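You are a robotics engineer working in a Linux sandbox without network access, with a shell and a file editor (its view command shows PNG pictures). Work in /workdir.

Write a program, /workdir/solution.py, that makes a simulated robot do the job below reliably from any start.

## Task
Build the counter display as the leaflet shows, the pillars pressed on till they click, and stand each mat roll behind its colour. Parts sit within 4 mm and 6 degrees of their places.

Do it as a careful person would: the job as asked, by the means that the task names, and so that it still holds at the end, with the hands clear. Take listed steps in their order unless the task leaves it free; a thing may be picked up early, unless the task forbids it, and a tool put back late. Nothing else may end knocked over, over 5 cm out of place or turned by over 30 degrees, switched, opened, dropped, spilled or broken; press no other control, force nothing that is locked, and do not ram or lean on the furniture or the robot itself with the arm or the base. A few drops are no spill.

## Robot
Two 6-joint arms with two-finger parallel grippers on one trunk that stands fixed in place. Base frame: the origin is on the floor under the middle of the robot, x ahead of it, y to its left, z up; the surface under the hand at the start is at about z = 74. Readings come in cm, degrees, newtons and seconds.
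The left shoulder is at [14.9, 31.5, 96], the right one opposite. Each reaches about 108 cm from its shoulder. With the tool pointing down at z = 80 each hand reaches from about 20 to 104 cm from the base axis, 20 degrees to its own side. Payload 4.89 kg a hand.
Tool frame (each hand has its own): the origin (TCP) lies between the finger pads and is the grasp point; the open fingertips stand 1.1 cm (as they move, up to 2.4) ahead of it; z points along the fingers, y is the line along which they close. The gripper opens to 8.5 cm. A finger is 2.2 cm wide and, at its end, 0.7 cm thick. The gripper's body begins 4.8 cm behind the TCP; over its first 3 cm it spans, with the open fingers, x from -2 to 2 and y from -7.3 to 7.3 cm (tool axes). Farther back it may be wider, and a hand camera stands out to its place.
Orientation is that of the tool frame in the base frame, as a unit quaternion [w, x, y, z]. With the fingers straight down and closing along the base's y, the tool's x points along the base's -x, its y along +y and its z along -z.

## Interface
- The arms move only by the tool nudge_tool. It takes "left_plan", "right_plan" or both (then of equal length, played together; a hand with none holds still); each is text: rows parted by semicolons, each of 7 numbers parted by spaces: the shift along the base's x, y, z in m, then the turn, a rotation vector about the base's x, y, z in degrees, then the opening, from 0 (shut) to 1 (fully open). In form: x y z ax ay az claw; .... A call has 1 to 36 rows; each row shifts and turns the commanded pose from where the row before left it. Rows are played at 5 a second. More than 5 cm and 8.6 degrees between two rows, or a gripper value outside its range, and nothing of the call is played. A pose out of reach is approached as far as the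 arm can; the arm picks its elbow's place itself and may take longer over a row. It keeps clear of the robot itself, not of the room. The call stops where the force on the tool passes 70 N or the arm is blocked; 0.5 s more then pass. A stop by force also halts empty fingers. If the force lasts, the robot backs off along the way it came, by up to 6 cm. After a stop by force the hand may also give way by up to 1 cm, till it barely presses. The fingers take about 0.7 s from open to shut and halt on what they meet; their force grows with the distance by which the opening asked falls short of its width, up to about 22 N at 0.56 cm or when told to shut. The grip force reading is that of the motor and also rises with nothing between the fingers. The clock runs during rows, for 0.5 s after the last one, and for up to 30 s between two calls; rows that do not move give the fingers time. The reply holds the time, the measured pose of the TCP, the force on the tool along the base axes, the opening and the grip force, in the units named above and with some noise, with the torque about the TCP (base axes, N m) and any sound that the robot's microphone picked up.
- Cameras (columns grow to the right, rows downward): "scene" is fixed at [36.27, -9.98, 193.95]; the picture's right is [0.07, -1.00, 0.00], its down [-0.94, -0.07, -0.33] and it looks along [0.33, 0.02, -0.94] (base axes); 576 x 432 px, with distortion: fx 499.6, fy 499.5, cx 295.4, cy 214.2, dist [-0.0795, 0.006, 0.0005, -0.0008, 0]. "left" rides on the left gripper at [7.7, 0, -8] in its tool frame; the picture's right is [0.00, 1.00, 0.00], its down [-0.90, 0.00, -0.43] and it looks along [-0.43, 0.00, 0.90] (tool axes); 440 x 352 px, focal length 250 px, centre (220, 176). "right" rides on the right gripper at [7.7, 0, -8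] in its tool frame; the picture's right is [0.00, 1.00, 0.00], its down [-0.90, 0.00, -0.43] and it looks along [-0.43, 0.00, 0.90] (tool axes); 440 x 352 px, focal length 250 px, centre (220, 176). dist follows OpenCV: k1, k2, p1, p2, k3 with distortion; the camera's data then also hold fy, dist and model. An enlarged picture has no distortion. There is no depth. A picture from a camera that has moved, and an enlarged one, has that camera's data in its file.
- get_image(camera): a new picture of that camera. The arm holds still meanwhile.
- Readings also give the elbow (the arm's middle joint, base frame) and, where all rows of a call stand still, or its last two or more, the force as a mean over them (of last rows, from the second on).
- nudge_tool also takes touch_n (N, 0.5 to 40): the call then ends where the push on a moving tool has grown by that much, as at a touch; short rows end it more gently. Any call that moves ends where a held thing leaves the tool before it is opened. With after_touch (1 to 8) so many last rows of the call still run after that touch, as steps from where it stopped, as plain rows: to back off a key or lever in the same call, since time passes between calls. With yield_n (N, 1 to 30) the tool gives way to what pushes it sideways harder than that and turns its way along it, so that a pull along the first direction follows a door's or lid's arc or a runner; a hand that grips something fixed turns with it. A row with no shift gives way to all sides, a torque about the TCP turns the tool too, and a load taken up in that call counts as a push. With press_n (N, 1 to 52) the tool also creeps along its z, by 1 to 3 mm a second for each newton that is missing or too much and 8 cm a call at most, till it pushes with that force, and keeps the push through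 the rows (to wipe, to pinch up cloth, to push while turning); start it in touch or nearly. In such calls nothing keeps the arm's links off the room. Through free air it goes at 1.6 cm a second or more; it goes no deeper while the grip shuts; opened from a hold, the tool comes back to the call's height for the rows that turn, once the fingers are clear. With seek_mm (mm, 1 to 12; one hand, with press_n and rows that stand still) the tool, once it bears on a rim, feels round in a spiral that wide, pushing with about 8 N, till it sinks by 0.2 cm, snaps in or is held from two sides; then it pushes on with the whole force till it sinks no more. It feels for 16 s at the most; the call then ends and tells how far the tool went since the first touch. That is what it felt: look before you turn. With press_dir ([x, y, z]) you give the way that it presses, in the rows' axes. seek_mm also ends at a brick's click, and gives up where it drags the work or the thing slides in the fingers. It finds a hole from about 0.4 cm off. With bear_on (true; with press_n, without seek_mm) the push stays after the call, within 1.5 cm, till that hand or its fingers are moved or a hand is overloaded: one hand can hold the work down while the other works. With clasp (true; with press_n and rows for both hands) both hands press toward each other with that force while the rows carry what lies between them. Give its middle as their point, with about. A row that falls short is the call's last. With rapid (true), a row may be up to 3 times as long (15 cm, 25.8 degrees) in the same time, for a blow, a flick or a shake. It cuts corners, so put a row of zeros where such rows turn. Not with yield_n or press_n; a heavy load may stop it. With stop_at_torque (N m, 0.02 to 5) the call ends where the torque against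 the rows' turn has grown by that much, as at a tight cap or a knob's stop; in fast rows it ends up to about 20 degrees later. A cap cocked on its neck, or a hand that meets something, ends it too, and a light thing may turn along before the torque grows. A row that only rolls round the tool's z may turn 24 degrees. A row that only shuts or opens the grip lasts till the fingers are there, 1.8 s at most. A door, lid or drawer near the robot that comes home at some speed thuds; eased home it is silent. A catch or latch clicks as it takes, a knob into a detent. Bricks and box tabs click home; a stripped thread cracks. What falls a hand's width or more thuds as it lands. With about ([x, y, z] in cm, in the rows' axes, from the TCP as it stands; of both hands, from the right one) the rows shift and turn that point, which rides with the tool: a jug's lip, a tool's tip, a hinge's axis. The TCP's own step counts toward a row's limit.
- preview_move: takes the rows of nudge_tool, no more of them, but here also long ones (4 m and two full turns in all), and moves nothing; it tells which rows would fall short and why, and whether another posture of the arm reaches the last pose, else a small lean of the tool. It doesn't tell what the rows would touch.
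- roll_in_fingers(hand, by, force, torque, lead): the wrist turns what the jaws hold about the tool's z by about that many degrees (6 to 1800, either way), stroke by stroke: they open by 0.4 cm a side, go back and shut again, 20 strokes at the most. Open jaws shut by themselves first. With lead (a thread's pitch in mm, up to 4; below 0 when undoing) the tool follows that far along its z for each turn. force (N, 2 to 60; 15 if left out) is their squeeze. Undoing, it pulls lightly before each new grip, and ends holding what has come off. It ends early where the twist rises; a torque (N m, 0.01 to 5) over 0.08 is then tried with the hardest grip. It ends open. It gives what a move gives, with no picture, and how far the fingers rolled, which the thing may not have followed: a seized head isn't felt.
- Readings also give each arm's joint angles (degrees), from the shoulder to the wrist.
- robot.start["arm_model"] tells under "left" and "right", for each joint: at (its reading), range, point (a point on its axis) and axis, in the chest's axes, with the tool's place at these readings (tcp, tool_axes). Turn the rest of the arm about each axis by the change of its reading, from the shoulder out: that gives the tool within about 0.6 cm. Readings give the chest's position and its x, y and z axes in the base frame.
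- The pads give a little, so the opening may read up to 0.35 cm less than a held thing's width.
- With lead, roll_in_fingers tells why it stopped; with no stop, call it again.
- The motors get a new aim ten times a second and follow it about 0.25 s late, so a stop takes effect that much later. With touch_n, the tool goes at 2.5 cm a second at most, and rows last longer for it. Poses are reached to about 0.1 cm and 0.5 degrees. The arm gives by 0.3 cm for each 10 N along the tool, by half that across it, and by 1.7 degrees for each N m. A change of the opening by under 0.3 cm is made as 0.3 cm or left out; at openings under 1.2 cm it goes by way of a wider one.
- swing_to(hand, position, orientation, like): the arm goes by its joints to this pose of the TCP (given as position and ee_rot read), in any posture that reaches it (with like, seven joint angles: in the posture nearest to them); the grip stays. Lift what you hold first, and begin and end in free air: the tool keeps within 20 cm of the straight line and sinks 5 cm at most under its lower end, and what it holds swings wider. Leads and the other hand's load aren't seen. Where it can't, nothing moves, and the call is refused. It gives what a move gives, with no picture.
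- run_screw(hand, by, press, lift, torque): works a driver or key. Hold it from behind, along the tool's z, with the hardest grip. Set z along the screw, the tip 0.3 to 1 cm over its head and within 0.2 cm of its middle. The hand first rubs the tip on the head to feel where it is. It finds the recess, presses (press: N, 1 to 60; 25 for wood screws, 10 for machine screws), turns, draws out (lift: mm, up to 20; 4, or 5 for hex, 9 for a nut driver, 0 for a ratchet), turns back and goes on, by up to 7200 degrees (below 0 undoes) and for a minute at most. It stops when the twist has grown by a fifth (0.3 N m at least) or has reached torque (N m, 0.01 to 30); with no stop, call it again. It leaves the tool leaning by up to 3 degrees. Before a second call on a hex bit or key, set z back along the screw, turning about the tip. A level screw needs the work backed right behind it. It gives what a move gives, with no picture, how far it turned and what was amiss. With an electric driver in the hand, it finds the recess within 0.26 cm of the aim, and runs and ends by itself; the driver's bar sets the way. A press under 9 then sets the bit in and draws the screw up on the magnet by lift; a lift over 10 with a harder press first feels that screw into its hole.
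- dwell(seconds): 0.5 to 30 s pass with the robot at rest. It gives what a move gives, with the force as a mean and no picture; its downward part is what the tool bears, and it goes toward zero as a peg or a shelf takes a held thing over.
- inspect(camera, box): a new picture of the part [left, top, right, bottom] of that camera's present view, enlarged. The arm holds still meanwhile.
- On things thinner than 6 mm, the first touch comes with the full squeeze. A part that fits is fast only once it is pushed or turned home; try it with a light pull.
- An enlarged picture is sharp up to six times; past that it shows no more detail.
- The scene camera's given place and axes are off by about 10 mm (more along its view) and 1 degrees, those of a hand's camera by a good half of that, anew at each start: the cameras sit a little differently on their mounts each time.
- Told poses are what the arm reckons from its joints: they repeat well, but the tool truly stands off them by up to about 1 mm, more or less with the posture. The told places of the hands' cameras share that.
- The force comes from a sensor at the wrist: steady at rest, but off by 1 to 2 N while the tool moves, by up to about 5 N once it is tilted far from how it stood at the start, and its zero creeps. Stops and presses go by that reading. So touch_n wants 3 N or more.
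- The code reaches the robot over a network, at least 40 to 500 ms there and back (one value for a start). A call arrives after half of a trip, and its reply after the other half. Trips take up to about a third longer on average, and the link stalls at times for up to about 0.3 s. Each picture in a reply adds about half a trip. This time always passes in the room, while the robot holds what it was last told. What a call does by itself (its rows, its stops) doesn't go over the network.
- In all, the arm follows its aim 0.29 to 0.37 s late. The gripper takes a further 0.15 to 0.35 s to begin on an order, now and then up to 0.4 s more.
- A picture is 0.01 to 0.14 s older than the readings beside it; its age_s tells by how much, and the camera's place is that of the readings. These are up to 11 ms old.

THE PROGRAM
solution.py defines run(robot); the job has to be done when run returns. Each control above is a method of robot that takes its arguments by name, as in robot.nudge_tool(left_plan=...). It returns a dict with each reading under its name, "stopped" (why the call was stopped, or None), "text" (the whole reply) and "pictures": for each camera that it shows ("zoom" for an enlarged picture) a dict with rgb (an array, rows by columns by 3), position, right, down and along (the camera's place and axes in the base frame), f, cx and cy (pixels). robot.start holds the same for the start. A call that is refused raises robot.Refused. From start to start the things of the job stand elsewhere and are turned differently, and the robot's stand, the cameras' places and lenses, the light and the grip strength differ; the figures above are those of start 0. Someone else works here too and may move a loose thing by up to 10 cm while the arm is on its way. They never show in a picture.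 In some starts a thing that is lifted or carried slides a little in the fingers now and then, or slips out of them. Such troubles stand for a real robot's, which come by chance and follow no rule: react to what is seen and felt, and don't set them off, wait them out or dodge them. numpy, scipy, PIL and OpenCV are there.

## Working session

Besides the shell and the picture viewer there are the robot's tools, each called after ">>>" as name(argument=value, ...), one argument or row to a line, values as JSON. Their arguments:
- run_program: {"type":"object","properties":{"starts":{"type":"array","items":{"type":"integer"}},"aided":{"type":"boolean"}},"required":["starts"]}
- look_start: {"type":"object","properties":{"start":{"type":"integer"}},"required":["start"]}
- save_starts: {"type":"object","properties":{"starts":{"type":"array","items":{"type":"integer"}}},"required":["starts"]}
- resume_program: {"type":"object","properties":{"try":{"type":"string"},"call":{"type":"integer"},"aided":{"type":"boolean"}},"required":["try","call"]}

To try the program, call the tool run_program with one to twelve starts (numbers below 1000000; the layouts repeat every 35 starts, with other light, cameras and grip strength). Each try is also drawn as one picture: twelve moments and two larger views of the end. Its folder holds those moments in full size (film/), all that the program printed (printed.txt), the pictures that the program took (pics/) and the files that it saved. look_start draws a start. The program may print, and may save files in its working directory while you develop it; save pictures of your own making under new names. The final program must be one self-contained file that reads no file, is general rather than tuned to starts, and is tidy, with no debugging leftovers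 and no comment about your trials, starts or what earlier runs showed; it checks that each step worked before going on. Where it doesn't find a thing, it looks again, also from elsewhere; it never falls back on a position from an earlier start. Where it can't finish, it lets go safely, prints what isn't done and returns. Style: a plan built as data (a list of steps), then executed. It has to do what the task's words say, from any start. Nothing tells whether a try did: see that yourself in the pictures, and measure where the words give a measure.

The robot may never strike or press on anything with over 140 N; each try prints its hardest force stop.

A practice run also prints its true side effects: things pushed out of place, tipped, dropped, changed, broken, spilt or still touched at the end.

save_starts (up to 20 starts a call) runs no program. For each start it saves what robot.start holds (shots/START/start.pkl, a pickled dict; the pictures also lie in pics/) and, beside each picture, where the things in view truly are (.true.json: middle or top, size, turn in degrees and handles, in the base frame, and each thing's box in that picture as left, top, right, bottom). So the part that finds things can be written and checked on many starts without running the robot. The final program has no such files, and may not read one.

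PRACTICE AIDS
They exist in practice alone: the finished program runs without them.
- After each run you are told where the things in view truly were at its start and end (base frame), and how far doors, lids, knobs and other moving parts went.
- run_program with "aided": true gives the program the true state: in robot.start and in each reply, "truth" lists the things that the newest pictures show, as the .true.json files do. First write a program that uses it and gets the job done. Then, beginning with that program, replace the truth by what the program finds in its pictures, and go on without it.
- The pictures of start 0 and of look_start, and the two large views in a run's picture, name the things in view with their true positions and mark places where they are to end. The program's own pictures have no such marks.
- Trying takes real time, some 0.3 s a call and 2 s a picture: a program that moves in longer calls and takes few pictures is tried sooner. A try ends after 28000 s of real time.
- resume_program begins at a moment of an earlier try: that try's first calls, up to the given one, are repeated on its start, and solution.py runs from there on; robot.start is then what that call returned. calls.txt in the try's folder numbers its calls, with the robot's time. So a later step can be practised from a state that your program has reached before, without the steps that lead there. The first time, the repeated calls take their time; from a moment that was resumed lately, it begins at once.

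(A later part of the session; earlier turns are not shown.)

```bash
cd /workdir && cat src/p4_motion.py
```

```text
# ---------------------------------------------------------------- the arms

def camera_pose(shot):
    pose = shift(*shot["position"])
    axes = np.column_stack([shot["right"], shot["down"], shot["along"]])
    pose[:3, :3] = Rotation.from_matrix(axes).as_matrix()
    return pose


class Arm:
    """One arm: its readings, its camera and what it holds."""

    def __init__(self, robot, side):
        self.robot, self.side = robot, side
        self.load, self.in_hand = None, None
        self.grip, self.origin = None, None  # which grip the load is held with, and where it was
        self.heard = ""
        self.mount, self.hand_margin = np.eye(4), 0.7
        self.gains = np.ones(3, np.float32)
        self.read(robot.start)
        self.opening = self.gap
        told_tool = camera_pose(robot.start["pictures"][side]) @ inv(CAMERA)
        self.camera_shift = shift(*self.tool[:3, 3] - told_tool[:3, 3])

    def read(self, reply):
        w, x, y, z = reply[self.side + "_ee_rot"]
        tool = shift(*reply[self.side + "_position"])
        tool[:3, :3] = Rotation.from_quat([x, y, z, w]).as_matrix()
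        self.set_tool(tool)
        self.gap = reply[self.side + "_finger_gap"]
        self.heard += str(reply.get("heard") or "")

    def call(self, control, **arguments):
        try:
            return getattr(self.robot, control)(**arguments)
        except self.robot.Refused as refusal:
            raise Trouble(f"refused: {refusal}") from None

    def set_tool(self, tool):
        self.tool = tool
        if self.load:
            self.load.pose = tool @ self.in_hand

    def hold(self, thing):
        self.load = thing
        self.in_hand = inv(self.tool) @ thing.pose if thing else None

    def holds(self, part):
        width = HANDLING[part.kind].width
        return 0.8 * width - 0.2 < self.gap < width + 0.4

    def check_load(self):
        if self.load and not self.holds(self.load):
            raise Trouble(f"the {self.load.kind} has slipped out of the fingers")

    def carried(self):
        """The balls of hand and load in the tool frame."""
        load = Thing(self.load.kind, self.in_hand).solids()[:2] if self.load else []
        return np.vstack([hand_balls(self.gap)] + [solid.balls() for solid in load])

    def balls(self, tool=None):
        centres, radii = arm_balls(self.side, self.tool if tool is None else tool, self.carried())
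        return np.nan_to_num(np.column_stack([centres[0], radii]))

    def load_rows(self):
        """Which of the balls belong to the load."""
        return slice(len(hand_balls(0)), len(self.carried()))

    def play(self, poses, opening=None, **options):
        """Goes through these poses; tells whether the motion was stopped on the way."""
        self.opening = self.opening if opening is None else opening
        claw = min(self.opening / FULL_GAP, 1)
        rows = [" ".join(f"{value:.5f}" for value in (*(b - a)[:3, 3] / 100, *turn_between(a, b), claw))
                for a, b in zip([self.tool] + poses, poses)]
        for first in range(0, len(rows), 36):
            plan = {self.side + "_plan": "; ".join(rows[first:first + 36])}
            reply = self.call("nudge_tool", **plan, **options)
            self.read(reply)
            self.check_load()
            if reply["stopped"]:
                return True
        return False

    def take_way(self, way, opening=None):
        if self.play(way + way[-1:], opening) or distance(self.tool, way[-1]) > 1.5:
            raise Trouble("the arm was stopped on its way")

    def go(self, goal, step=2.0):
        self.take_way(straight(self.tool, goal, step))

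    def feel(self, goal, force, step=0.5):
        """Goes straight on till the goal or a touch; tells whether it touched."""
        return self.play(straight(self.tool, goal, step), touch_n=force)

    def seek(self, force):
        """Feels round for the way in, then pushes straight down with this force."""
        self.play([self.tool] * 3, press_n=force, press_dir=[0, 0, -1], seek_mm=6)

    def set_opening(self, opening):
        self.play([self.tool], opening)

    def picture(self, around=None):
        """A picture of the hand's camera, enlarged around these points if any are given."""
        if around is None:
            shot = self.call("get_image", camera=self.side)["pictures"][self.side]
        else:
            shot = self.call("inspect", camera=self.side, box=self.box_around(around))["pictures"]["zoom"]
        camera = self.camera_shift @ camera_pose(shot)
        self.set_tool(camera @ inv(CAMERA))
        picture = Picture(shot, camera @ self.mount, self.gains)
        hand = hand_balls(self.gap)
        picture.blot(np.column_stack([apply(self.tool, hand[:, :3]), hand[:, 3]]), self.hand_margin)
        self.gains = picture.gains
        return picture

    def box_around(self, points):
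        whole = self.robot.start["pictures"][self.side]
        size = np.array(whole["rgb"].shape[1::-1])
        local = apply(inv(self.tool @ CAMERA @ self.mount), points)
        pixels = whole["f"] * local[:, :2] / np.maximum(local[:, 2:], 1) + (whole["cx"], whole["cy"])
        low, high = (pixels.min(0) - 12).clip(0, size), (pixels.max(0) + 12).clip(0, size)
        extent = size * np.clip(((high - low) / size).max(), 0.2, 1)
        corner = ((low + high - extent) / 2).clip(0, size - extent)
        return [int(value) for value in (*corner, *(corner + extent))]


# ---------------------------------------------------------------- keeping clear

FAR = 4.0


def clearance(side, tools, carried, things, other_arm=None):
    """For each tool pose the least gap to the things and the other arm; -inf if out of reach."""
    tools = np.reshape(tools, (-1, 4, 4))
    gaps, within = np.full(len(tools), -np.inf), reachable(side, tools)
    if not within.any():
        return gaps
    centres, radii = arm_balls(side, tools[within], carried)
    radii = np.broadcast_to(radii, centres.shape[:2])
    least = np.full(radii.shape, FAR)
    for thing in things:
        corners = thing.corners()
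        low, high = corners.min(0), corners.max(0)
        near = (np.abs(centres - (low + high) / 2) < (high - low) / 2 + radii[..., None] + FAR).all(-1)
        if near.any():
            least[near] = np.minimum(least[near], thing.gap(centres[near]) - radii[near])
    if other_arm is not None:
        apart = cdist(centres.reshape(-1, 3), other_arm[:, :3]) - other_arm[:, 3]
        least = np.minimum(least, apart.min(1).reshape(least.shape) - radii - 2)
    gaps[within] = least.min(1)
    return gaps


def strain(side, tools):
    """A cost that grows as the joints near their limits."""
    joints = solve_arm(side, tools)[0]
    margin = np.minimum(joints - JOINT_LOW, JOINT_HIGH - joints)
    return np.nan_to_num((np.maximum(1 - margin / 20, 0) ** 2).sum(1), nan=np.inf)


def joint_way(side, start, goal):
    """The poses after start on the way by the joints, each within one row of the last."""
    first, last = solve_arm(side, [start, goal])[0]
    count = int(np.abs(last - first).max() / 8) + 1
    while True:
        way = [tool_at(side, first + (last - first) * k / count) for k in range(1, count)] + [goal]
        longest = max(max(distance(a, b) / 4.4, np.linalg.norm(turn_between(a, b)) / 8)
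                      for a, b in zip([start] + way, way))
        if longest <= 1:
            return way
        count = int(count * longest) + 1


def plain_exits(side, end):
    """Ways out of a tight place, upward and towards the shoulder: cost, corner, last pose."""
    inward = (apply(MIRROR[side], SHOULDER) - end[:3, 3]) * [1, 1, 0]
    inward /= np.linalg.norm(inward)
    for up, back in product((0, 3, 6, 10, 14, 19, 25, 32), (0, 7, 16, 28)):
        for early in (0, 0.5) if up and back else (0,):
            yield up + 1.2 * back + early, shift(z=up * early) @ end, shift(*up * UP + back * inward) @ end


def odd_exits(side, end):
    """The plain ways out and many more, in all directions and with the tool turning."""
    yield from plain_exits(side, end)
    dice = np.random.default_rng(0)
    for _ in range(300):
        way, spin = dice.uniform((-15, -15, 0), (15, 15, 25)), dice.normal(0, (12, 12, 70))
        corner = placed(turn(z=spin[2] * dice.random()) @ end, end[:3, 3] + UP * way[2] * dice.random())
        last = placed(turn(*spin) @ end, end[:3, 3] + way)
        yield np.linalg.norm(way) + np.linalg.norm(spin) / 5, corner, last


def route(side, start, goal, gaps):
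    """A way of one row per pose from start to goal, judged by the function gaps."""
    def free(exits, end):
        allowed, found, options = min(gaps([end])[0] - 0.1, 1.0), [], list(exits(side, end))
        for (cost, corner, via), room in zip(options, gaps([via for _, _, via in options])):
            if room > 2:
                way = [pose for a, b in ((end, corner), (corner, via)) if not np.allclose(a, b)
                       for pose in straight(a, b, 3)]
                rooms = gaps(way + [via])
                drags = any(gap < -0.6 and np.hypot(*(pose - end)[:2, 3]) > 0.1
                            for pose, gap in zip(way, rooms))
                if rooms.min() > allowed and not drags:
                    found.append((cost + 25 * (room < 2.8), way))
        return sorted(found, key=lambda pair: pair[0])[:45]

    first = []
    if not reachable(side, start)[0]:
        near = [start @ offset(sign * size * row) for size in (1, 2.5, 4) for sign in (-1, 1)
                for row in np.diag([1, 1, 1, 2, 2, 2])]
        start = max(near, key=lambda tool: gaps([tool])[0])
        first = [start]
    if not reachable(side, [start, goal]).all():
        raise Trouble("the pose is out of reach")
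    for exits in (plain_exits, odd_exits):
        pairs = product(free(exits, start), free(exits, goal))
        for (_, out), (_, into) in sorted(pairs, key=lambda pair: pair[0][0] + pair[1][0]):
            way = joint_way(side, ([start] + out)[-1], ([goal] + into)[-1])
            if gaps(way).min() > 2:
                return first + out + out[-1:] + way + ([goal] + into)[::-1]
    raise Trouble("no free way")


def viewpoints(side, point, away):
    """Tool poses whose camera sees this point, clear of the fingers, from so far away."""
    heading = np.degrees(np.arctan2(*(point - apply(MIRROR[side], SHOULDER))[1::-1]))
    turns = [pointing(heading + aside, tilt, roll) for tilt in (0, 15, 30, 45)
             for aside in ((-45, 0, 45) if tilt else (0,)) for roll in range(-180, 180, 20)]
    sight = apply(CAMERA, np.array([0, -0.14, 0.99]) * away)
    return np.array([placed(tool, point - tool[:3, :3] @ sight) for tool in turns])


# ---------------------------------------------------------------- choosing grips

APPROACH = 5.0


@dataclass
class Handling:
    """How a kind of part is gripped. A grip is a cost and the tool's pose on the part."""
    width: float
    opening: float
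    twins: list
    grips: list
    give: float = 1.0  # how freely the part sits across the pads


def grip(point, tilt, ahead, heading=0):
    """The tool, leaning by tilt, with this point of the part so far ahead of its TCP."""
    return shift(*point) @ pointing(heading, tilt) @ shift(z=-ahead)


def tip_grip(height, tilt, radius, room=0.17):
    """A grip with the fingertips' corners only, so far above what a lying rod rests on."""
    sine, cosine = np.sin(np.radians(abs(tilt))), abs(np.cos(np.radians(tilt)))
    return grip((0, 0, height), tilt, fingertip(2 * radius) - (radius - room - 1.1 * cosine) / sine)


def either_way(*tilts):
    return sorted({sign * tilt for tilt in tilts for sign in (1, -1)})


def blind(tilt):
    """The cost of a grip that puts the camera over a rod's top, from where it misses the seat."""
    return BLIND * (tilt < -10)


BLIND = 20
ABOUT_AXIS = [turn(z=angle) for angle in range(0, 360, 15)]
ROLL_HANDLING = Handling(
    3.2, 4.7, ABOUT_AXIS + [twin @ shift(z=15) @ turn(x=180) for twin in ABOUT_AXIS],
    [(abs(tilt - 20) / 10 + cost, grip((0, 0, height), tilt, ahead)) for tilt in (0, 10, 20, 30, 45)
     for cost, height, ahead in ((0, 13.0, 0.8), (0.4, 13.8, 1.3))]
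    + [(cost + blind(tilt), tip_grip(height, tilt, 1.6, 0.4))
       for cost, height in ((5, 11.5), (7, 13.8)) for tilt in either_way(45, 60)]
    + [(6 + abs(height - 7.5), tip_grip(height, tilt, 1.6, 0.5))
       for height in (7.5, 10.5, 13.5) for tilt in either_way(90, 115)])
HANDLING = {
    "pillar": Handling(
        2.0, 3.8, ABOUT_AXIS,
        [(abs(tilt - 10) / 30 + blind(tilt), grip((0, 0, 4.4), tilt, 0.7))
         for tilt in either_way(0, 15, 30, 45)]
        + [(2 + abs(tilt) / 40 + blind(tilt), tip_grip(4.2, tilt, 1.0)) for tilt in either_way(45, 55, 65)]
        + [(4 + abs(height - 3), tip_grip(height, tilt, 1.0, 0.4))
           for height in (0.8, 2.0, 3.0, 4.0, 5.2) for tilt in either_way(60, 90, 120)]),
    "deck": Handling(
        1.5, 3.6, [np.eye(4)],
        [(abs(tilt) / 25 + abs(x) / 3,
          grip((x, SLOT, 0.8 + 1.1 * np.sin(np.radians(abs(tilt)))), tilt, fingertip(1.5), heading))
         for x in either_way(0, 3) for tilt in either_way(0, 15, 30, 45) for heading in (0, 180)]),
    "card": Handling(
        0.4, 6.0, [np.eye(4), turn(z=180)],
        [(abs(tilt) / 30 + abs(x) / 6, grip((x, 0, 13.3), tilt, min(abs(tilt) / 26 - 1.2, 0.9)))
         for x in either_way(0, 3.5, 6.5) for tilt in either_way(0, 20, 40, 55, 70)],
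        give=0.2),
    **dict.fromkeys(COLUMNS, ROLL_HANDLING),
}
SKEWS = either_way(0, 6, 12, 17, 22)


def room_around(thing, others):
    """The least gap between a thing and the others."""
    balls = np.vstack([solid.balls() for solid in thing.solids()[:2]])
    return min((other.gap(balls[:, :3]) - balls[:, 3]).min() for other in others)


def rise_to_free(thing, others, room=0.9):
    """How far a thing must go straight up to be so far clear of the others."""
    for rise in np.arange(2, 20, 0.5):
        if room_around(Thing(thing.kind, shift(z=rise) @ thing.pose), others) > room:
            break
    return rise


class Stance:
    """A part at a place, and what it costs to grip it or let it go there."""

    def __init__(self, part, things, headroom=0.0, skews=(0,)):
        self.part, self.things, self.skews = part, things, skews
        self.handling = HANDLING[part.kind]
        self.rise = rise_to_free(part, things)
        self.lift = self.rise + headroom
        self.escape = rise_to_free(part, things, 2.8)
        self.known = {}

    def best(self, side, number):
        """The cost and the tool's pose for one of the part's grips, in its best variant."""
        if (side, number) not in self.known:
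            hold = self.handling.grips[number][1]
            square = [self.part.pose @ twin @ hold for twin in self.handling.twins]
            tools = np.array([placed(turn(z=skew) @ tool, tool[:3, 3])
                              for skew in self.skews for tool in square])
            costs = np.repeat(np.abs(self.skews) / 2.5, len(self.handling.twins)) + self.costs(side, tools)
            self.known[side, number] = costs.min(), tools[costs.argmin()]
        return self.known[side, number]

    def gripped(self, side, number):
        """The part's pose, turned into the twin on which this grip is best."""
        return self.best(side, number)[1] @ inv(self.handling.grips[number][1])

    def costs(self, side, tools):
        raised = shift(z=self.lift) @ tools
        costs = 2 * strain(side, tools) + strain(side, raised) + np.where(tools[:, 2, 2] < -0.2, 0, np.inf)
        costs += np.minimum(strain(side, shift(z=self.escape) @ tools), 2) / 2
        able = np.isfinite(costs)
        if able.any():
            hand = hand_balls(self.handling.opening)
            near = [tools[able] @ shift(z=-back) for back in (0, 1.5, 3, APPROACH)]
            above = [shift(z=self.lift * share) @ tools[able] for share in (0.3, 0.6, 1)]
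            own = clearance(side, near, hand, [self.part, THE_TABLE]).reshape(4, -1).min(0)
            gaps = clearance(side, near + above, hand, self.things).reshape(7, -1).min(0)
            roll = solve_arm(side, tools[able])[0][:, 5]
            fits = (own > 0.15) & (gaps > 0.2)
            costs[able] += np.where(fits, 3 * np.maximum(1 - gaps, 0) + np.abs(roll) / 400, np.inf)
        return costs


def choose_grip(source, target, tried=()):
    """The cheapest way to carry a part with one grip: cost, side, grip number."""
    best = (np.inf, None, None)
    grips = source.handling.grips
    for number in np.argsort([cost for cost, _ in grips]):
        for side in MIRROR:
            cost = grips[number][0] + 0.7 * tried.count((side, number))
            for stance in (source, target):
                cost += stance.best(side, number)[0] if cost < best[0] else 0
            if cost < best[0]:
                best = (cost, side, number)
    return best
```

```bash
cd /workdir && cat src/p6_job.py
```

```text
# ---------------------------------------------------------------- picking up and setting down

HEADROOM = 2.5


def with_holder(work, part):
    holders = [holder for holder in work.loose("card holder") if distance(holder.pose, part.pose) < 3]
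    return [part] + (holders if part.kind == "card" else [])


def examine(work, pillar):
    """A closer look at a lying pillar, to tell at which end its peg is."""
    arm = work.take_turn("left" if pillar.middle()[1] > 0 else "right")
    work.view(arm, [pillar], (26, 32, 40), lambda sights, _: 5 * np.linalg.norm(sights + UP, axis=1))
    pictures = [arm.picture(np.vstack([pillar.corners() - 2, pillar.corners() + 2]))]
    guesses, others = variants(pillar), work.all_but(pillar)
    for guess in guesses:
        fit(pictures, [guess], [sliding([guess])], others, ROUGH + FINE)
    pillar.pose = max(guesses, key=lambda guess: support(pictures, [guess], others, 0.12)).pose
    if not follow(pictures, [pillar], [pillar], work.things):
        raise Trouble("the pillar is not where it was")


def watch(work, arm, things):
    """Brings the other hand's camera to where it sees what this hand handles, and these things."""
    face, weight = things[0].pose[:3, 1], 9 if things[0].kind == "card" else 1
    work.view(work.other(arm), things, (34, 44, 56),
              lambda sights, _: 6 * np.abs(sights[:, 2] + 0.5) - weight * np.abs(sights @ face))


def watcher_picture(work, arm, around):
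    picture = work.other(arm).picture(around)
    picture.blot(np.delete(arm.balls(), arm.load_rows(), 0), 0.6)
    return picture


def between_pads(tool, pose, hold):
    """The jaws centre a part and turn it to lie flat between them; along them it stays as it is."""
    slack = inv(tool) @ pose @ hold
    pitch = turn_between(np.eye(4), slack)[1]
    return tool @ offset([slack[0, 3], 0, slack[2, 3], 0, pitch, 0]) @ inv(hold)


def approach(work, source, side, number):
    """Brings an open hand to just before its grip on a part; returns the arm."""
    arm = work.take_turn(side)
    work.tried.append((side, number))
    work.travel(arm, source.best(side, number)[1] @ shift(z=-APPROACH), source.handling.opening)
    return arm


def pick_up(work, arm, source, number):
    part, handling = source.part, source.handling
    hold, group = handling.grips[number][1], with_holder(work, part)
    on_part = inv(part.pose) @ source.best(arm.side, number)[1]
    around = np.vstack([part.corners() - 1, part.corners() + 1])
    if part.kind == "card":
        watch(work, arm, [part])
    picture = watcher_picture(work, arm, around) if part.kind == "card" else arm.picture(around)
    if not follow([picture], [part], group, work.things):
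        raise Trouble(f"the {part.kind} is not where it was")
    goal = part.pose @ on_part
    arm.go(goal @ shift(z=-APPROACH))
    if arm.feel(goal, 5) and distance(arm.tool, goal) > 0.3:
        arm.go(arm.tool @ shift(z=-APPROACH))
        raise Trouble(f"something is in the way to the {part.kind}")
    arm.go(goal)
    arm.set_opening(0)
    if not arm.holds(part):
        let_go(arm, part)
        raise Trouble(f"the fingers missed the {part.kind}")
    twin = min(handling.twins, key=lambda t: np.abs(inv(t @ hold) @ on_part - np.eye(4)).sum())
    part.pose = part.pose @ twin
    motion = between_pads(arm.tool, part.pose, hold) @ inv(part.pose)
    for thing in group:
        thing.pose = motion @ thing.pose
    part.squeeze = arm.gap / handling.width if part.kind in COLUMNS else 1.0
    arm.hold(part)
    arm.grip, arm.origin = number, part.pose
    gripped, axis = arm.tool, part.pose[:3, 2] * np.sign(part.pose[2, 2])
    try:
        arm.go(shift(*(axis if axis[2] > 0.95 else UP) * (source.rise + 0.5)) @ gripped, 1.2)
    except Trouble:
        if arm.holds(part):
            arm.feel(gripped, 4)
            let_go(arm, part)
        raise


def let_go(arm, part):
    """Eases the grip, so that the part settles between the pads, then opens and backs off."""
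    arm.hold(None)
    part.squeeze = 1.0
    arm.play([arm.tool] * 3, HANDLING[part.kind].width + 0.4)
    arm.set_opening(HANDLING[part.kind].opening)
    arm.go(arm.tool @ shift(z=-APPROACH), 1.5)


def set_down(work, arm, pose):
    """Lowers the load at a free place till it bears on something, and lets go of it."""
    part = arm.load
    rise = rise_to_free(Thing(part.kind, pose), work.all_but(part))
    work.park(work.other(arm))
    work.travel(arm, shift(z=rise + HEADROOM) @ pose @ inv(arm.in_hand))
    find_in_hand(work, arm, [arm.picture(part.corners())])
    if not arm.feel(shift(z=rise) @ pose @ inv(arm.in_hand), 8):
        arm.feel(shift(z=-1.5) @ pose @ inv(arm.in_hand), 4)
    let_go(arm, part)


def free_places(work, part, near):
    """The stances of a part on the bare table, the nearest to this point first."""
    others = work.all_but(part)
    rests = [turn(z=yaw) for yaw in (range(0, 360, 30) if part.kind == "deck" else [0])]
    if part.is_rod() and part.is_lying():
        rests += [turn(z=yaw) @ RESTS[part.kind][1][0] for yaw in range(0, 360, 45)]
    for x, y in sorted(GRID[::8, ::8].reshape(-1, 2), key=lambda place: np.linalg.norm(place - near)):
        for rest in rests:
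            resting = Thing(part.kind, shift(x, y, TABLE_TOP) @ rest)
            if work.is_over_table(resting) and room_around(resting, others) > 2.5:
                yield Stance(resting, others, HEADROOM)


def put_down(work, arm):
    """Frees a hand of its load: the card goes back into its holder, other parts onto the table."""
    if arm.load.kind == "card":
        return set_down(work, arm, arm.origin)
    for stop in free_places(work, arm.load, arm.origin[:2, 3]):
        pose = stop.gripped(arm.side, arm.grip)
        tools = [shift(z=height) @ pose @ inv(arm.in_hand) for height in (0, stop.lift)]
        if stop.best(arm.side, arm.grip)[0] < 2 and reachable(arm.side, tools).all():
            return set_down(work, arm, pose)
    raise Trouble(f"no room for the {arm.load.kind}")


def slides(work, rod):
    """The shifts along its axis that take a lying rod to where it can be gripped, shortest first."""
    others, axis = work.all_but(rod), rod.pose[:3, 2] * (1, 1, 0)
    for length in sorted(either_way(*range(4, 25, 2)), key=abs):
        track = [shift(*step) for step in np.linspace(0 * axis, length * axis, abs(length))]
        rooms = [room_around(Thing(rod.kind, step @ rod.pose), others) for step in track]
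        end = Stance(Thing(rod.kind, track[-1] @ rod.pose), others)
        if min(rooms) > min(rooms[0], 0) - 0.5 and work.is_over_table(end.part):
            if choose_grip(end, end)[0] < np.inf:
                yield track


def slide_free(work, rod):
    """Presses the shut fingers on a lying rod that no grip serves for, and drags it free."""
    top = shift(*rod.middle() + rod.solids()[0].half[0] * UP) @ turn(z=yaw_of(rod.pose @ turn(y=-90)))
    tools = [top @ pointing(heading, tilt) @ shift(-1.1 * np.sign(tilt), 0, -fingertip(0))
             for tilt in sorted(either_way(0, 20, 35), key=abs) for heading in range(0, 360, 45)]
    for track in slides(work, rod):
        for tool, side in product(tools, MIRROR):
            way = [shift(z=height) @ step @ tool for height in (0, APPROACH) for step in track]
            if clearance(side, way, hand_balls(0), work.all_but(rod)).min() > 0.15:
                arm = work.take_turn(side)
                work.travel(arm, shift(z=APPROACH) @ tool, 0)
                arm.feel(shift(z=-0.5) @ tool, 4)
                arm.play(straight(arm.tool, track[-1] @ arm.tool, 0.6), press_n=5, press_dir=[0, 0, -1])
                return arm.go(shift(z=APPROACH) @ arm.tool)
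    raise Trouble(f"no grip serves for the {rod.kind}")


def move_over(work, source, target):
    """Takes a part to a place on the table from which one grip brings it to its target."""
    if choose_grip(source, source)[0] < np.inf:
        for stop in free_places(work, source.part, target.part.middle()[:2] - (12, 0)):
            cost, side, number = choose_grip(source, stop, work.tried)
            if cost < np.inf and choose_grip(stop, target)[0] < 8:
                arm = approach(work, source, side, number)
                pick_up(work, arm, source, number)
                return set_down(work, arm, stop.gripped(side, number))
    raise Trouble(f"no grip serves for the {source.part.kind}")


# ---------------------------------------------------------------- putting in

# How far a part may be off in the fingers: slid down, turned as well, anyhow, or once measured.
SLID = np.array([0.1, 0.08, 0.5, 0.4, 0.3, 0.4])
TURNED = np.array([0.1, 0.08, 0.5, 0.4, 4.0, 0.4])
ASKEW = np.array([1.0, 0.1, 1.0, 1.0, 10.0, 1.0])
STEADY = np.array([0.08, 0.04, 0.1, 0.2, 0.2, 0.2])
ACROSS = np.array([0, 1, 0, 1, 0, 1])  # which of these go across the pads
# Where else a part may have got to in the fingers, how far off that may be, and how doubtful it is.
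SLIPS = [(shift(z=z), SLID, 0.04 * abs(z)) for z in (1, -1, -2, -3)] + [(shift(z=-0.5), ASKEW, 0.15)]
SLIPS += [(turn(y=pitch), TURNED, 0.04) for pitch in either_way(5, 11)]
WIDE_SLIPS = [(shift(x), ASKEW, 0.12) for x in either_way(2, 4, 6)]
CLICK_FORCE = 20
SLOT_PLAY = 3  # by so many degrees the card may lean in its slot
WATCHED = ("deck", "card")  # the hand that holds these cannot see where they go
AIMS = 0.3 * np.vstack([np.zeros((2, 3)), circle(6)[[1, 4, 2, 5, 0, 3]], 2 * circle(4)])


def level_frame(tool):
    """The frame at the fingers with z upward and y along the line on which they close."""
    return placed(turn(z=np.degrees(np.arctan2(-tool[0, 1], tool[1, 1]))), tool[:3, 3])


def play_in_hand(arm, part, play):
    return Freedom([part], play * HANDLING[part.kind].give ** ACROSS, [level_frame(arm.tool)])


def find_in_hand(work, arm, pictures):
    """Measures how the load sits in the fingers, in which it may have slid or turned; False if unseen."""
    part, others, frame = arm.load, work.all_but(arm.load), level_frame(arm.tool)
    start = between_pads(arm.tool, part.pose, HANDLING[part.kind].grips[arm.grip][1])

    def fitted(slip, play, doubt):
        guess = replace(part, pose=frame @ slip @ inv(frame) @ start)
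        fit(pictures, [guess], [play_in_hand(arm, guess, play)], others, ROUGH + FINE)
        if part.kind in COLUMNS:  # its bands tell best how far a roll has slid
            doubt += 1.5 * (0.9 - likeness(pictures[0], guess))
        return best_support(pictures, guess, others, 0.12) - doubt, guess

    def better(best, rivals, apart):
        """A rival counts only where it differs from the simpler guess by more than the noise."""
        unlike = [rival for rival in rivals if np.abs(rival[1].corners() - best[1].corners()).max() > apart]
        return max([best] + unlike, key=lambda pair: pair[0])

    score, guess = better(fitted(np.eye(4), SLID, 0), [fitted(np.eye(4), TURNED, 0)], 0.3)
    if score < 0.75:
        slips = SLIPS + WIDE_SLIPS * (part.kind in WATCHED)
        score, guess = better((score, guess), [fitted(*slip) for slip in slips], 0.5)
    if score > 0.3:
        part.pose = guess.pose
        arm.hold(part)
    return score > 0.3


def pictures_of(work, arm, part, seat, enlarged=True):
    """Pictures of a part and its seat: that of the working hand, then that of the watching one."""
    carrier = work.carrier()
    around = (carrier.pose @ seat)[:3, 3] + (4 if part.kind == "pillar" else 7) * circle(8)
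    pictures = [arm.picture(np.vstack([part.corners(), around]) if enlarged else None)]
    if part.kind in WATCHED:
        both = np.vstack([part.corners(), carrier.corners()])
        pictures.append(watcher_picture(work, arm, both if enlarged else None))
    return pictures


def relate(work, pictures, part, freedom):
    """Fits a part and the display in the same pictures; tells whether the display is there."""
    marks, before = work.marks(), [member.pose for member in work.display]
    cameras = [Freedom([picture], [0.12] * 3 + [0.2] * 3) for picture in pictures]
    follow(pictures, marks, work.display, work.things, 0.7)
    fit(pictures, marks + [part], [sliding(work.display, 0.3), freedom] + cameras, work.things, FINE)
    if support(pictures, marks, work.things) > needed(marks[0]):
        return True
    for member, pose in zip(work.display, before):
        member.pose = pose
    return False


def sight_in(work, arm, seat):
    """Measures how the load sits in the hand and where the display stands; False if it is gone."""
    part = arm.load
    pictures = pictures_of(work, arm, part, seat)
    if not find_in_hand(work, arm, pictures) and work.setbacks < 2:  # later on, touch has to tell
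        raise Trouble(f"the {part.kind} has shifted too far in the fingers")
    if not relate(work, pictures, part, play_in_hand(arm, part, STEADY)):
        part.pose = arm.tool @ arm.in_hand
        return False
    arm.hold(part)
    return True


def hover(work, arm, place):
    """Carries the load to above its place on the base; returns the seat on the carrier."""
    part = arm.load
    target = Stance(Thing(part.kind, work.display[0].pose @ place), work.all_but(part), HEADROOM)
    if target.best(arm.side, arm.grip)[0] == np.inf:
        raise Trouble(f"this grip does not serve for the {part.kind}")
    seated = target.gripped(arm.side, arm.grip)
    work.park(work.other(arm))
    work.travel(arm, shift(z=target.lift) @ seated @ inv(arm.in_hand))
    if part.kind in WATCHED:
        watch(work, arm, [part] + work.marks())
    return inv(work.carrier().pose) @ seated, target.rise


def line_up(work, arm, seat, rise):
    """Brings the load straight over its seat, so high above it; False if the display is gone."""
    for _ in range(4):
        if not sight_in(work, arm, seat):
            return False
        wanted = shift(z=rise) @ work.carrier().pose @ seat
        error = replace(arm.load, pose=wanted).corners() - arm.load.corners()
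        if np.abs(error[:, :2]).max() > 1.0:
            arm.go(shift(z=HEADROOM) @ wanted @ inv(arm.in_hand), 1.0)
            continue
        arm.go(wanted @ inv(arm.in_hand), 1.0)
        if np.abs(error[:, :2]).max() < 0.15 and np.abs(error[:, 2]).max() < HEADROOM + 0.5:
            break
    return True


def sits(work, part, seat):
    found, wanted = part.corners(), replace(part, pose=work.carrier().pose @ seat).corners()
    return (np.abs(np.sort(found[:, 2]) - np.sort(wanted[:, 2])).max() < 0.55
            and np.linalg.norm((found - wanted).mean(0)[:2]) < 0.75)


def put_in(work, arm, place):
    """Carries the load to its place and lowers it in; returns its seat on the carrier."""
    part = arm.load
    seat, rise = hover(work, arm, place)
    for aim in AIMS:
        if not line_up(work, arm, seat, rise):
            pictures = pictures_of(work, arm, part, seat, False)
            work.rise(arm, 12)
            if not work.locate_display(pictures + pictures_of(work, arm, part, seat, False), work.things):
                raise Trouble("the display is not where it was")
            seat, rise = hover(work, arm, place)
            continue
        aside = shift(*level_frame(arm.tool)[:3, :3] @ aim)
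        goal = aside @ work.carrier().pose @ seat @ inv(arm.in_hand)
        if any(aim):
            arm.go(shift(z=rise) @ goal)
        arm.feel(shift(z=-0.9) @ goal, 9 if part.kind == "pillar" else 6)
        if part.kind == "pillar" and 0.45 < arm.tool[2, 3] - goal[2, 3] < 1.8:
            arm.seek(CLICK_FORCE)
        short = arm.tool[2, 3] - goal[2, 3]
        if part.kind == "pillar" and "snap" in arm.heard:
            return seat
        if part.kind in COLUMNS and short < 4:
            return seat  # it is through the deck, which would come along if it were drawn out askew
        if short < 0.45 and part.kind not in WATCHED:
            return seat
        # A wide part that is caught at one end turns in the fingers, so the height alone is no proof.
        if short < 0.45 and sight_in(work, arm, seat) and sits(work, part, seat):
            return seat
        arm.go(shift(z=max(rise, short + 1.2)) @ goal, 1.0)
    raise Trouble(f"the {part.kind} does not go in")


def press_home(arm, force):
    """Pushes straight down; tells whether the catch has clicked."""
    if "snap" not in arm.heard:
        arm.feel(shift(z=-2.0) @ arm.tool, force, 0.25)
    return "snap" in arm.heard


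def press_with_fingertips(arm, pillar):
    """Pushes on a pillar's peg with the shut fingers, harder than its catch can withstand."""
    corner = np.sign(arm.tool[2, 0]) * -1.0 * min(abs(arm.tool[2, 0]) * 8, 1)
    on_peg = placed(arm.tool, apply(pillar.pose, 7.1 * UP)) @ shift(-corner, 0, -fingertip(0))
    start = arm.tool
    arm.go(shift(z=2) @ start)
    arm.set_opening(0)
    arm.go(shift(z=1.5) @ on_peg)
    arm.feel(shift(z=-0.5) @ on_peg, 4)
    press_home(arm, 28)
    arm.go(shift(z=2) @ start)
    arm.set_opening(HANDLING["pillar"].opening)


def check_seat(work, arm, part, seat):
    """Looks at the part just let go of, which has to sit in its seat; returns how it leans."""
    pictures, others = pictures_of(work, arm, part, seat), work.all_but(part)
    play = [0.3, 0.3, 0.5, 2, 2, 2 * (part.kind == "deck")]
    if part.kind == "card":
        play = [0.2, 0.02, 0.1, 2, 0.3, 0.1]
        guesses = [Thing("card", part.pose @ turn(x=lean)) for lean in either_way(0, SLOT_PLAY)]
        part.pose = max(guesses, key=lambda guess: support(pictures, [guess], others, 0.25)).pose
    if not relate(work, pictures, part, Freedom([part], play)):
        raise Trouble("the display is not where it was")
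    if best_support(pictures, part, work.things) < 0.35:
        raise Trouble(f"the {part.kind} is not in its seat")
    if not sits(work, part, seat):
        raise Trouble(f"the {part.kind} does not sit right")
    lean, part.pose = part.pose[:3, 2] - UP, work.carrier().pose @ seat
    return lean


def set_upright(work, arm, card, seat, lean):
    """A card that leans in the play of its slot is gripped again and let go of further over."""
    tool = arm.tool @ shift(z=APPROACH)
    for _ in range(3):
        if np.degrees(np.linalg.norm(lean)) < SLOT_PLAY * 2 / 3:
            break
        tool = shift(*-0.15 * lean / np.linalg.norm(lean)) @ tool
        arm.go(tool, 1.0)
        arm.set_opening(0)
        let_go(arm, card)
        lean = check_seat(work, arm, card, seat)


# ---------------------------------------------------------------- the job

ATTEMPTS, ROUNDS = 5, 3


@dataclass
class Step:
    """One part to be fitted, its place on the base and, once done, the part that sits there."""
    kind: str
    place: np.ndarray
    name: str
    part: Thing = None

    def finish(self, work, part):
        self.part = part
        work.display.append(part)

    def is_open(self, work):
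        return self.part not in work.display


def make_plan(base):
    """The leaflet's steps. Of like parts the farthest go first, so the hand need not pass them."""
    def farthest_first(places, side):
        shoulder = apply(inv(base.pose) @ MIRROR[side], SHOULDER)[:2]
        return sorted(places, key=lambda place: -np.linalg.norm(place - shoulder))

    colour_at = {x: kind for kind, x in COLUMNS.items()}
    plan = [Step("pillar", shift(x, y, 2.0), f"pillar {number + 1} on its stud")
            for number, (x, y) in enumerate(farthest_first(STUDS, "right"))]
    plan += [Step("deck", shift(z=8.0), "the deck on the pillars")]
    plan += [Step(colour_at[x], shift(x, y, 1.2), f"the {'front' if y < 0 else 'back'} {colour_at[x]}")
             for x, y in farthest_first(RECESSES, "left")]
    return plan + [Step("card", shift(0, SLOT, 8.6), "the header card in its slot")]


def choose_part(work, step):
    """The loose part that suits a step best, as it stands and as it is to stand."""
    seated = Thing(step.kind, work.display[0].pose @ step.place)
    parts = work.loose(step.kind)
    in_the_way = ([part for part in parts if seated.gap(part.middle()) < 2]
                  or [part for part in parts if part.corners()[:, 2].min() > TABLE_TOP + 1.5])
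    if not parts:
        raise Trouble(f"no {step.kind} is to be seen")
    return min(((Stance(part, work.all_but(part), skews=SKEWS if step.kind == "card" else (0,)),
                 Stance(seated, work.all_but(part), HEADROOM)) for part in in_the_way or parts),
               key=lambda stances: choose_grip(*stances, work.tried)[0])


def fetch(work, step):
    """Takes a part for this step with a grip that serves at its place; returns arm and part."""
    for arm in work.loaded():
        return arm, arm.load
    source, target = choose_part(work, step)
    # A pillar or roll that already stands in its seat is not lifted: it might take more along.
    stays = source.part.is_rod() and sits(work, source.part, work.seat(step.place))
    if source.part.is_rod() and source.part.is_lying() and choose_grip(source, source)[0] == np.inf:
        slide_free(work, source.part)
        work.survey()
        source, target = choose_part(work, step)
    if step.kind == "pillar" and source.part.is_lying():
        examine(work, source.part)
        source, target = choose_part(work, step)
    if choose_grip(source, target)[0] >= BLIND and step.kind != "card" and not stays:
        move_over(work, source, target)
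        source, target = choose_part(work, step)
    cost, side, number = choose_grip(source, target, work.tried)
    if cost == np.inf:
        raise Trouble(f"no grip serves for the {step.kind}")
    arm = approach(work, source, side, number)
    if not stays:
        pick_up(work, arm, source, number)
    return arm, source.part


def fit_part(work, step):
    arm, part = fetch(work, step)
    seat, arm.heard = work.seat(step.place), ""
    if arm.load:
        seat = put_in(work, arm, step.place)
        clicked = step.kind == "pillar" and press_home(arm, CLICK_FORCE)
        part.pose = work.carrier().pose @ seat
        if clicked:
            step.finish(work, part)
            return let_go(arm, part)
        let_go(arm, part)
    lean = check_seat(work, arm, part, seat)
    if step.kind == "pillar":
        press_with_fingertips(arm, part)
        check_seat(work, arm, part, seat)
    if step.kind == "card":
        set_upright(work, arm, part, seat, lean)
    step.finish(work, part)


def free_hands(work, keep=None):
    """Forgets a load that is gone and puts down one that is held, unless it is of this kind."""
    for arm in work.loaded():
        if not arm.holds(arm.load):
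            work.things.remove(arm.load)
            arm.hold(None)
        elif arm.load.kind != keep:
            put_down(work, arm)


def get_ready(work):
    """Takes stock of the table; after a trouble it looks anew, from more places."""
    for work.setbacks in range(ROUNDS):
        try:
            return work.survey(work.calibrate())
        except Trouble as trouble:
            print(f"looking round: {trouble}")
    raise Trouble("gave up on looking round")


def carry_out(work, step):
    """Does a step; after a trouble it surveys the table and tries anew."""
    work.tried = []
    for work.setbacks in range(ATTEMPTS):
        try:
            if work.setbacks:
                free_hands(work, keep="card" if work.setbacks != 3 else None)
                work.survey()
            if step.is_open(work):
                fit_part(work, step)
            return
        except Trouble as trouble:
            print(f"{step.name}: {trouble}")
    raise Trouble(f"gave up on {step.name}")


def withdraw(work):
    """Leaves the hands empty and clear of everything."""
    try:
        free_hands(work)
    except Trouble as trouble:
        print(trouble)
        for arm in work.loaded():
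            arm.feel(placed(arm.tool, at_height(arm.tool[:2, 3], 0)), 4)
            let_go(arm, arm.load)
    work.park_both()


def open_steps(work, plan):
    return [step for step in plan if step.is_open(work)]


def run(robot):
    work, plan = Workplace(robot), []
    try:
        get_ready(work)
        plan = make_plan(work.display[0])
        for _ in range(ROUNDS):
            for step in open_steps(work, plan):
                carry_out(work, step)
            work.survey()
            if not open_steps(work, plan):
                break
    except Trouble as trouble:
        print(trouble)
    try:
        withdraw(work)
    except Trouble as trouble:
        print(f"clearing the hands: {trouble}")
    undone = [step.name for step in open_steps(work, plan)] if plan else ["everything"]
    print("Not done: " + ", ".join(undone) if undone else "The display is built.")
```

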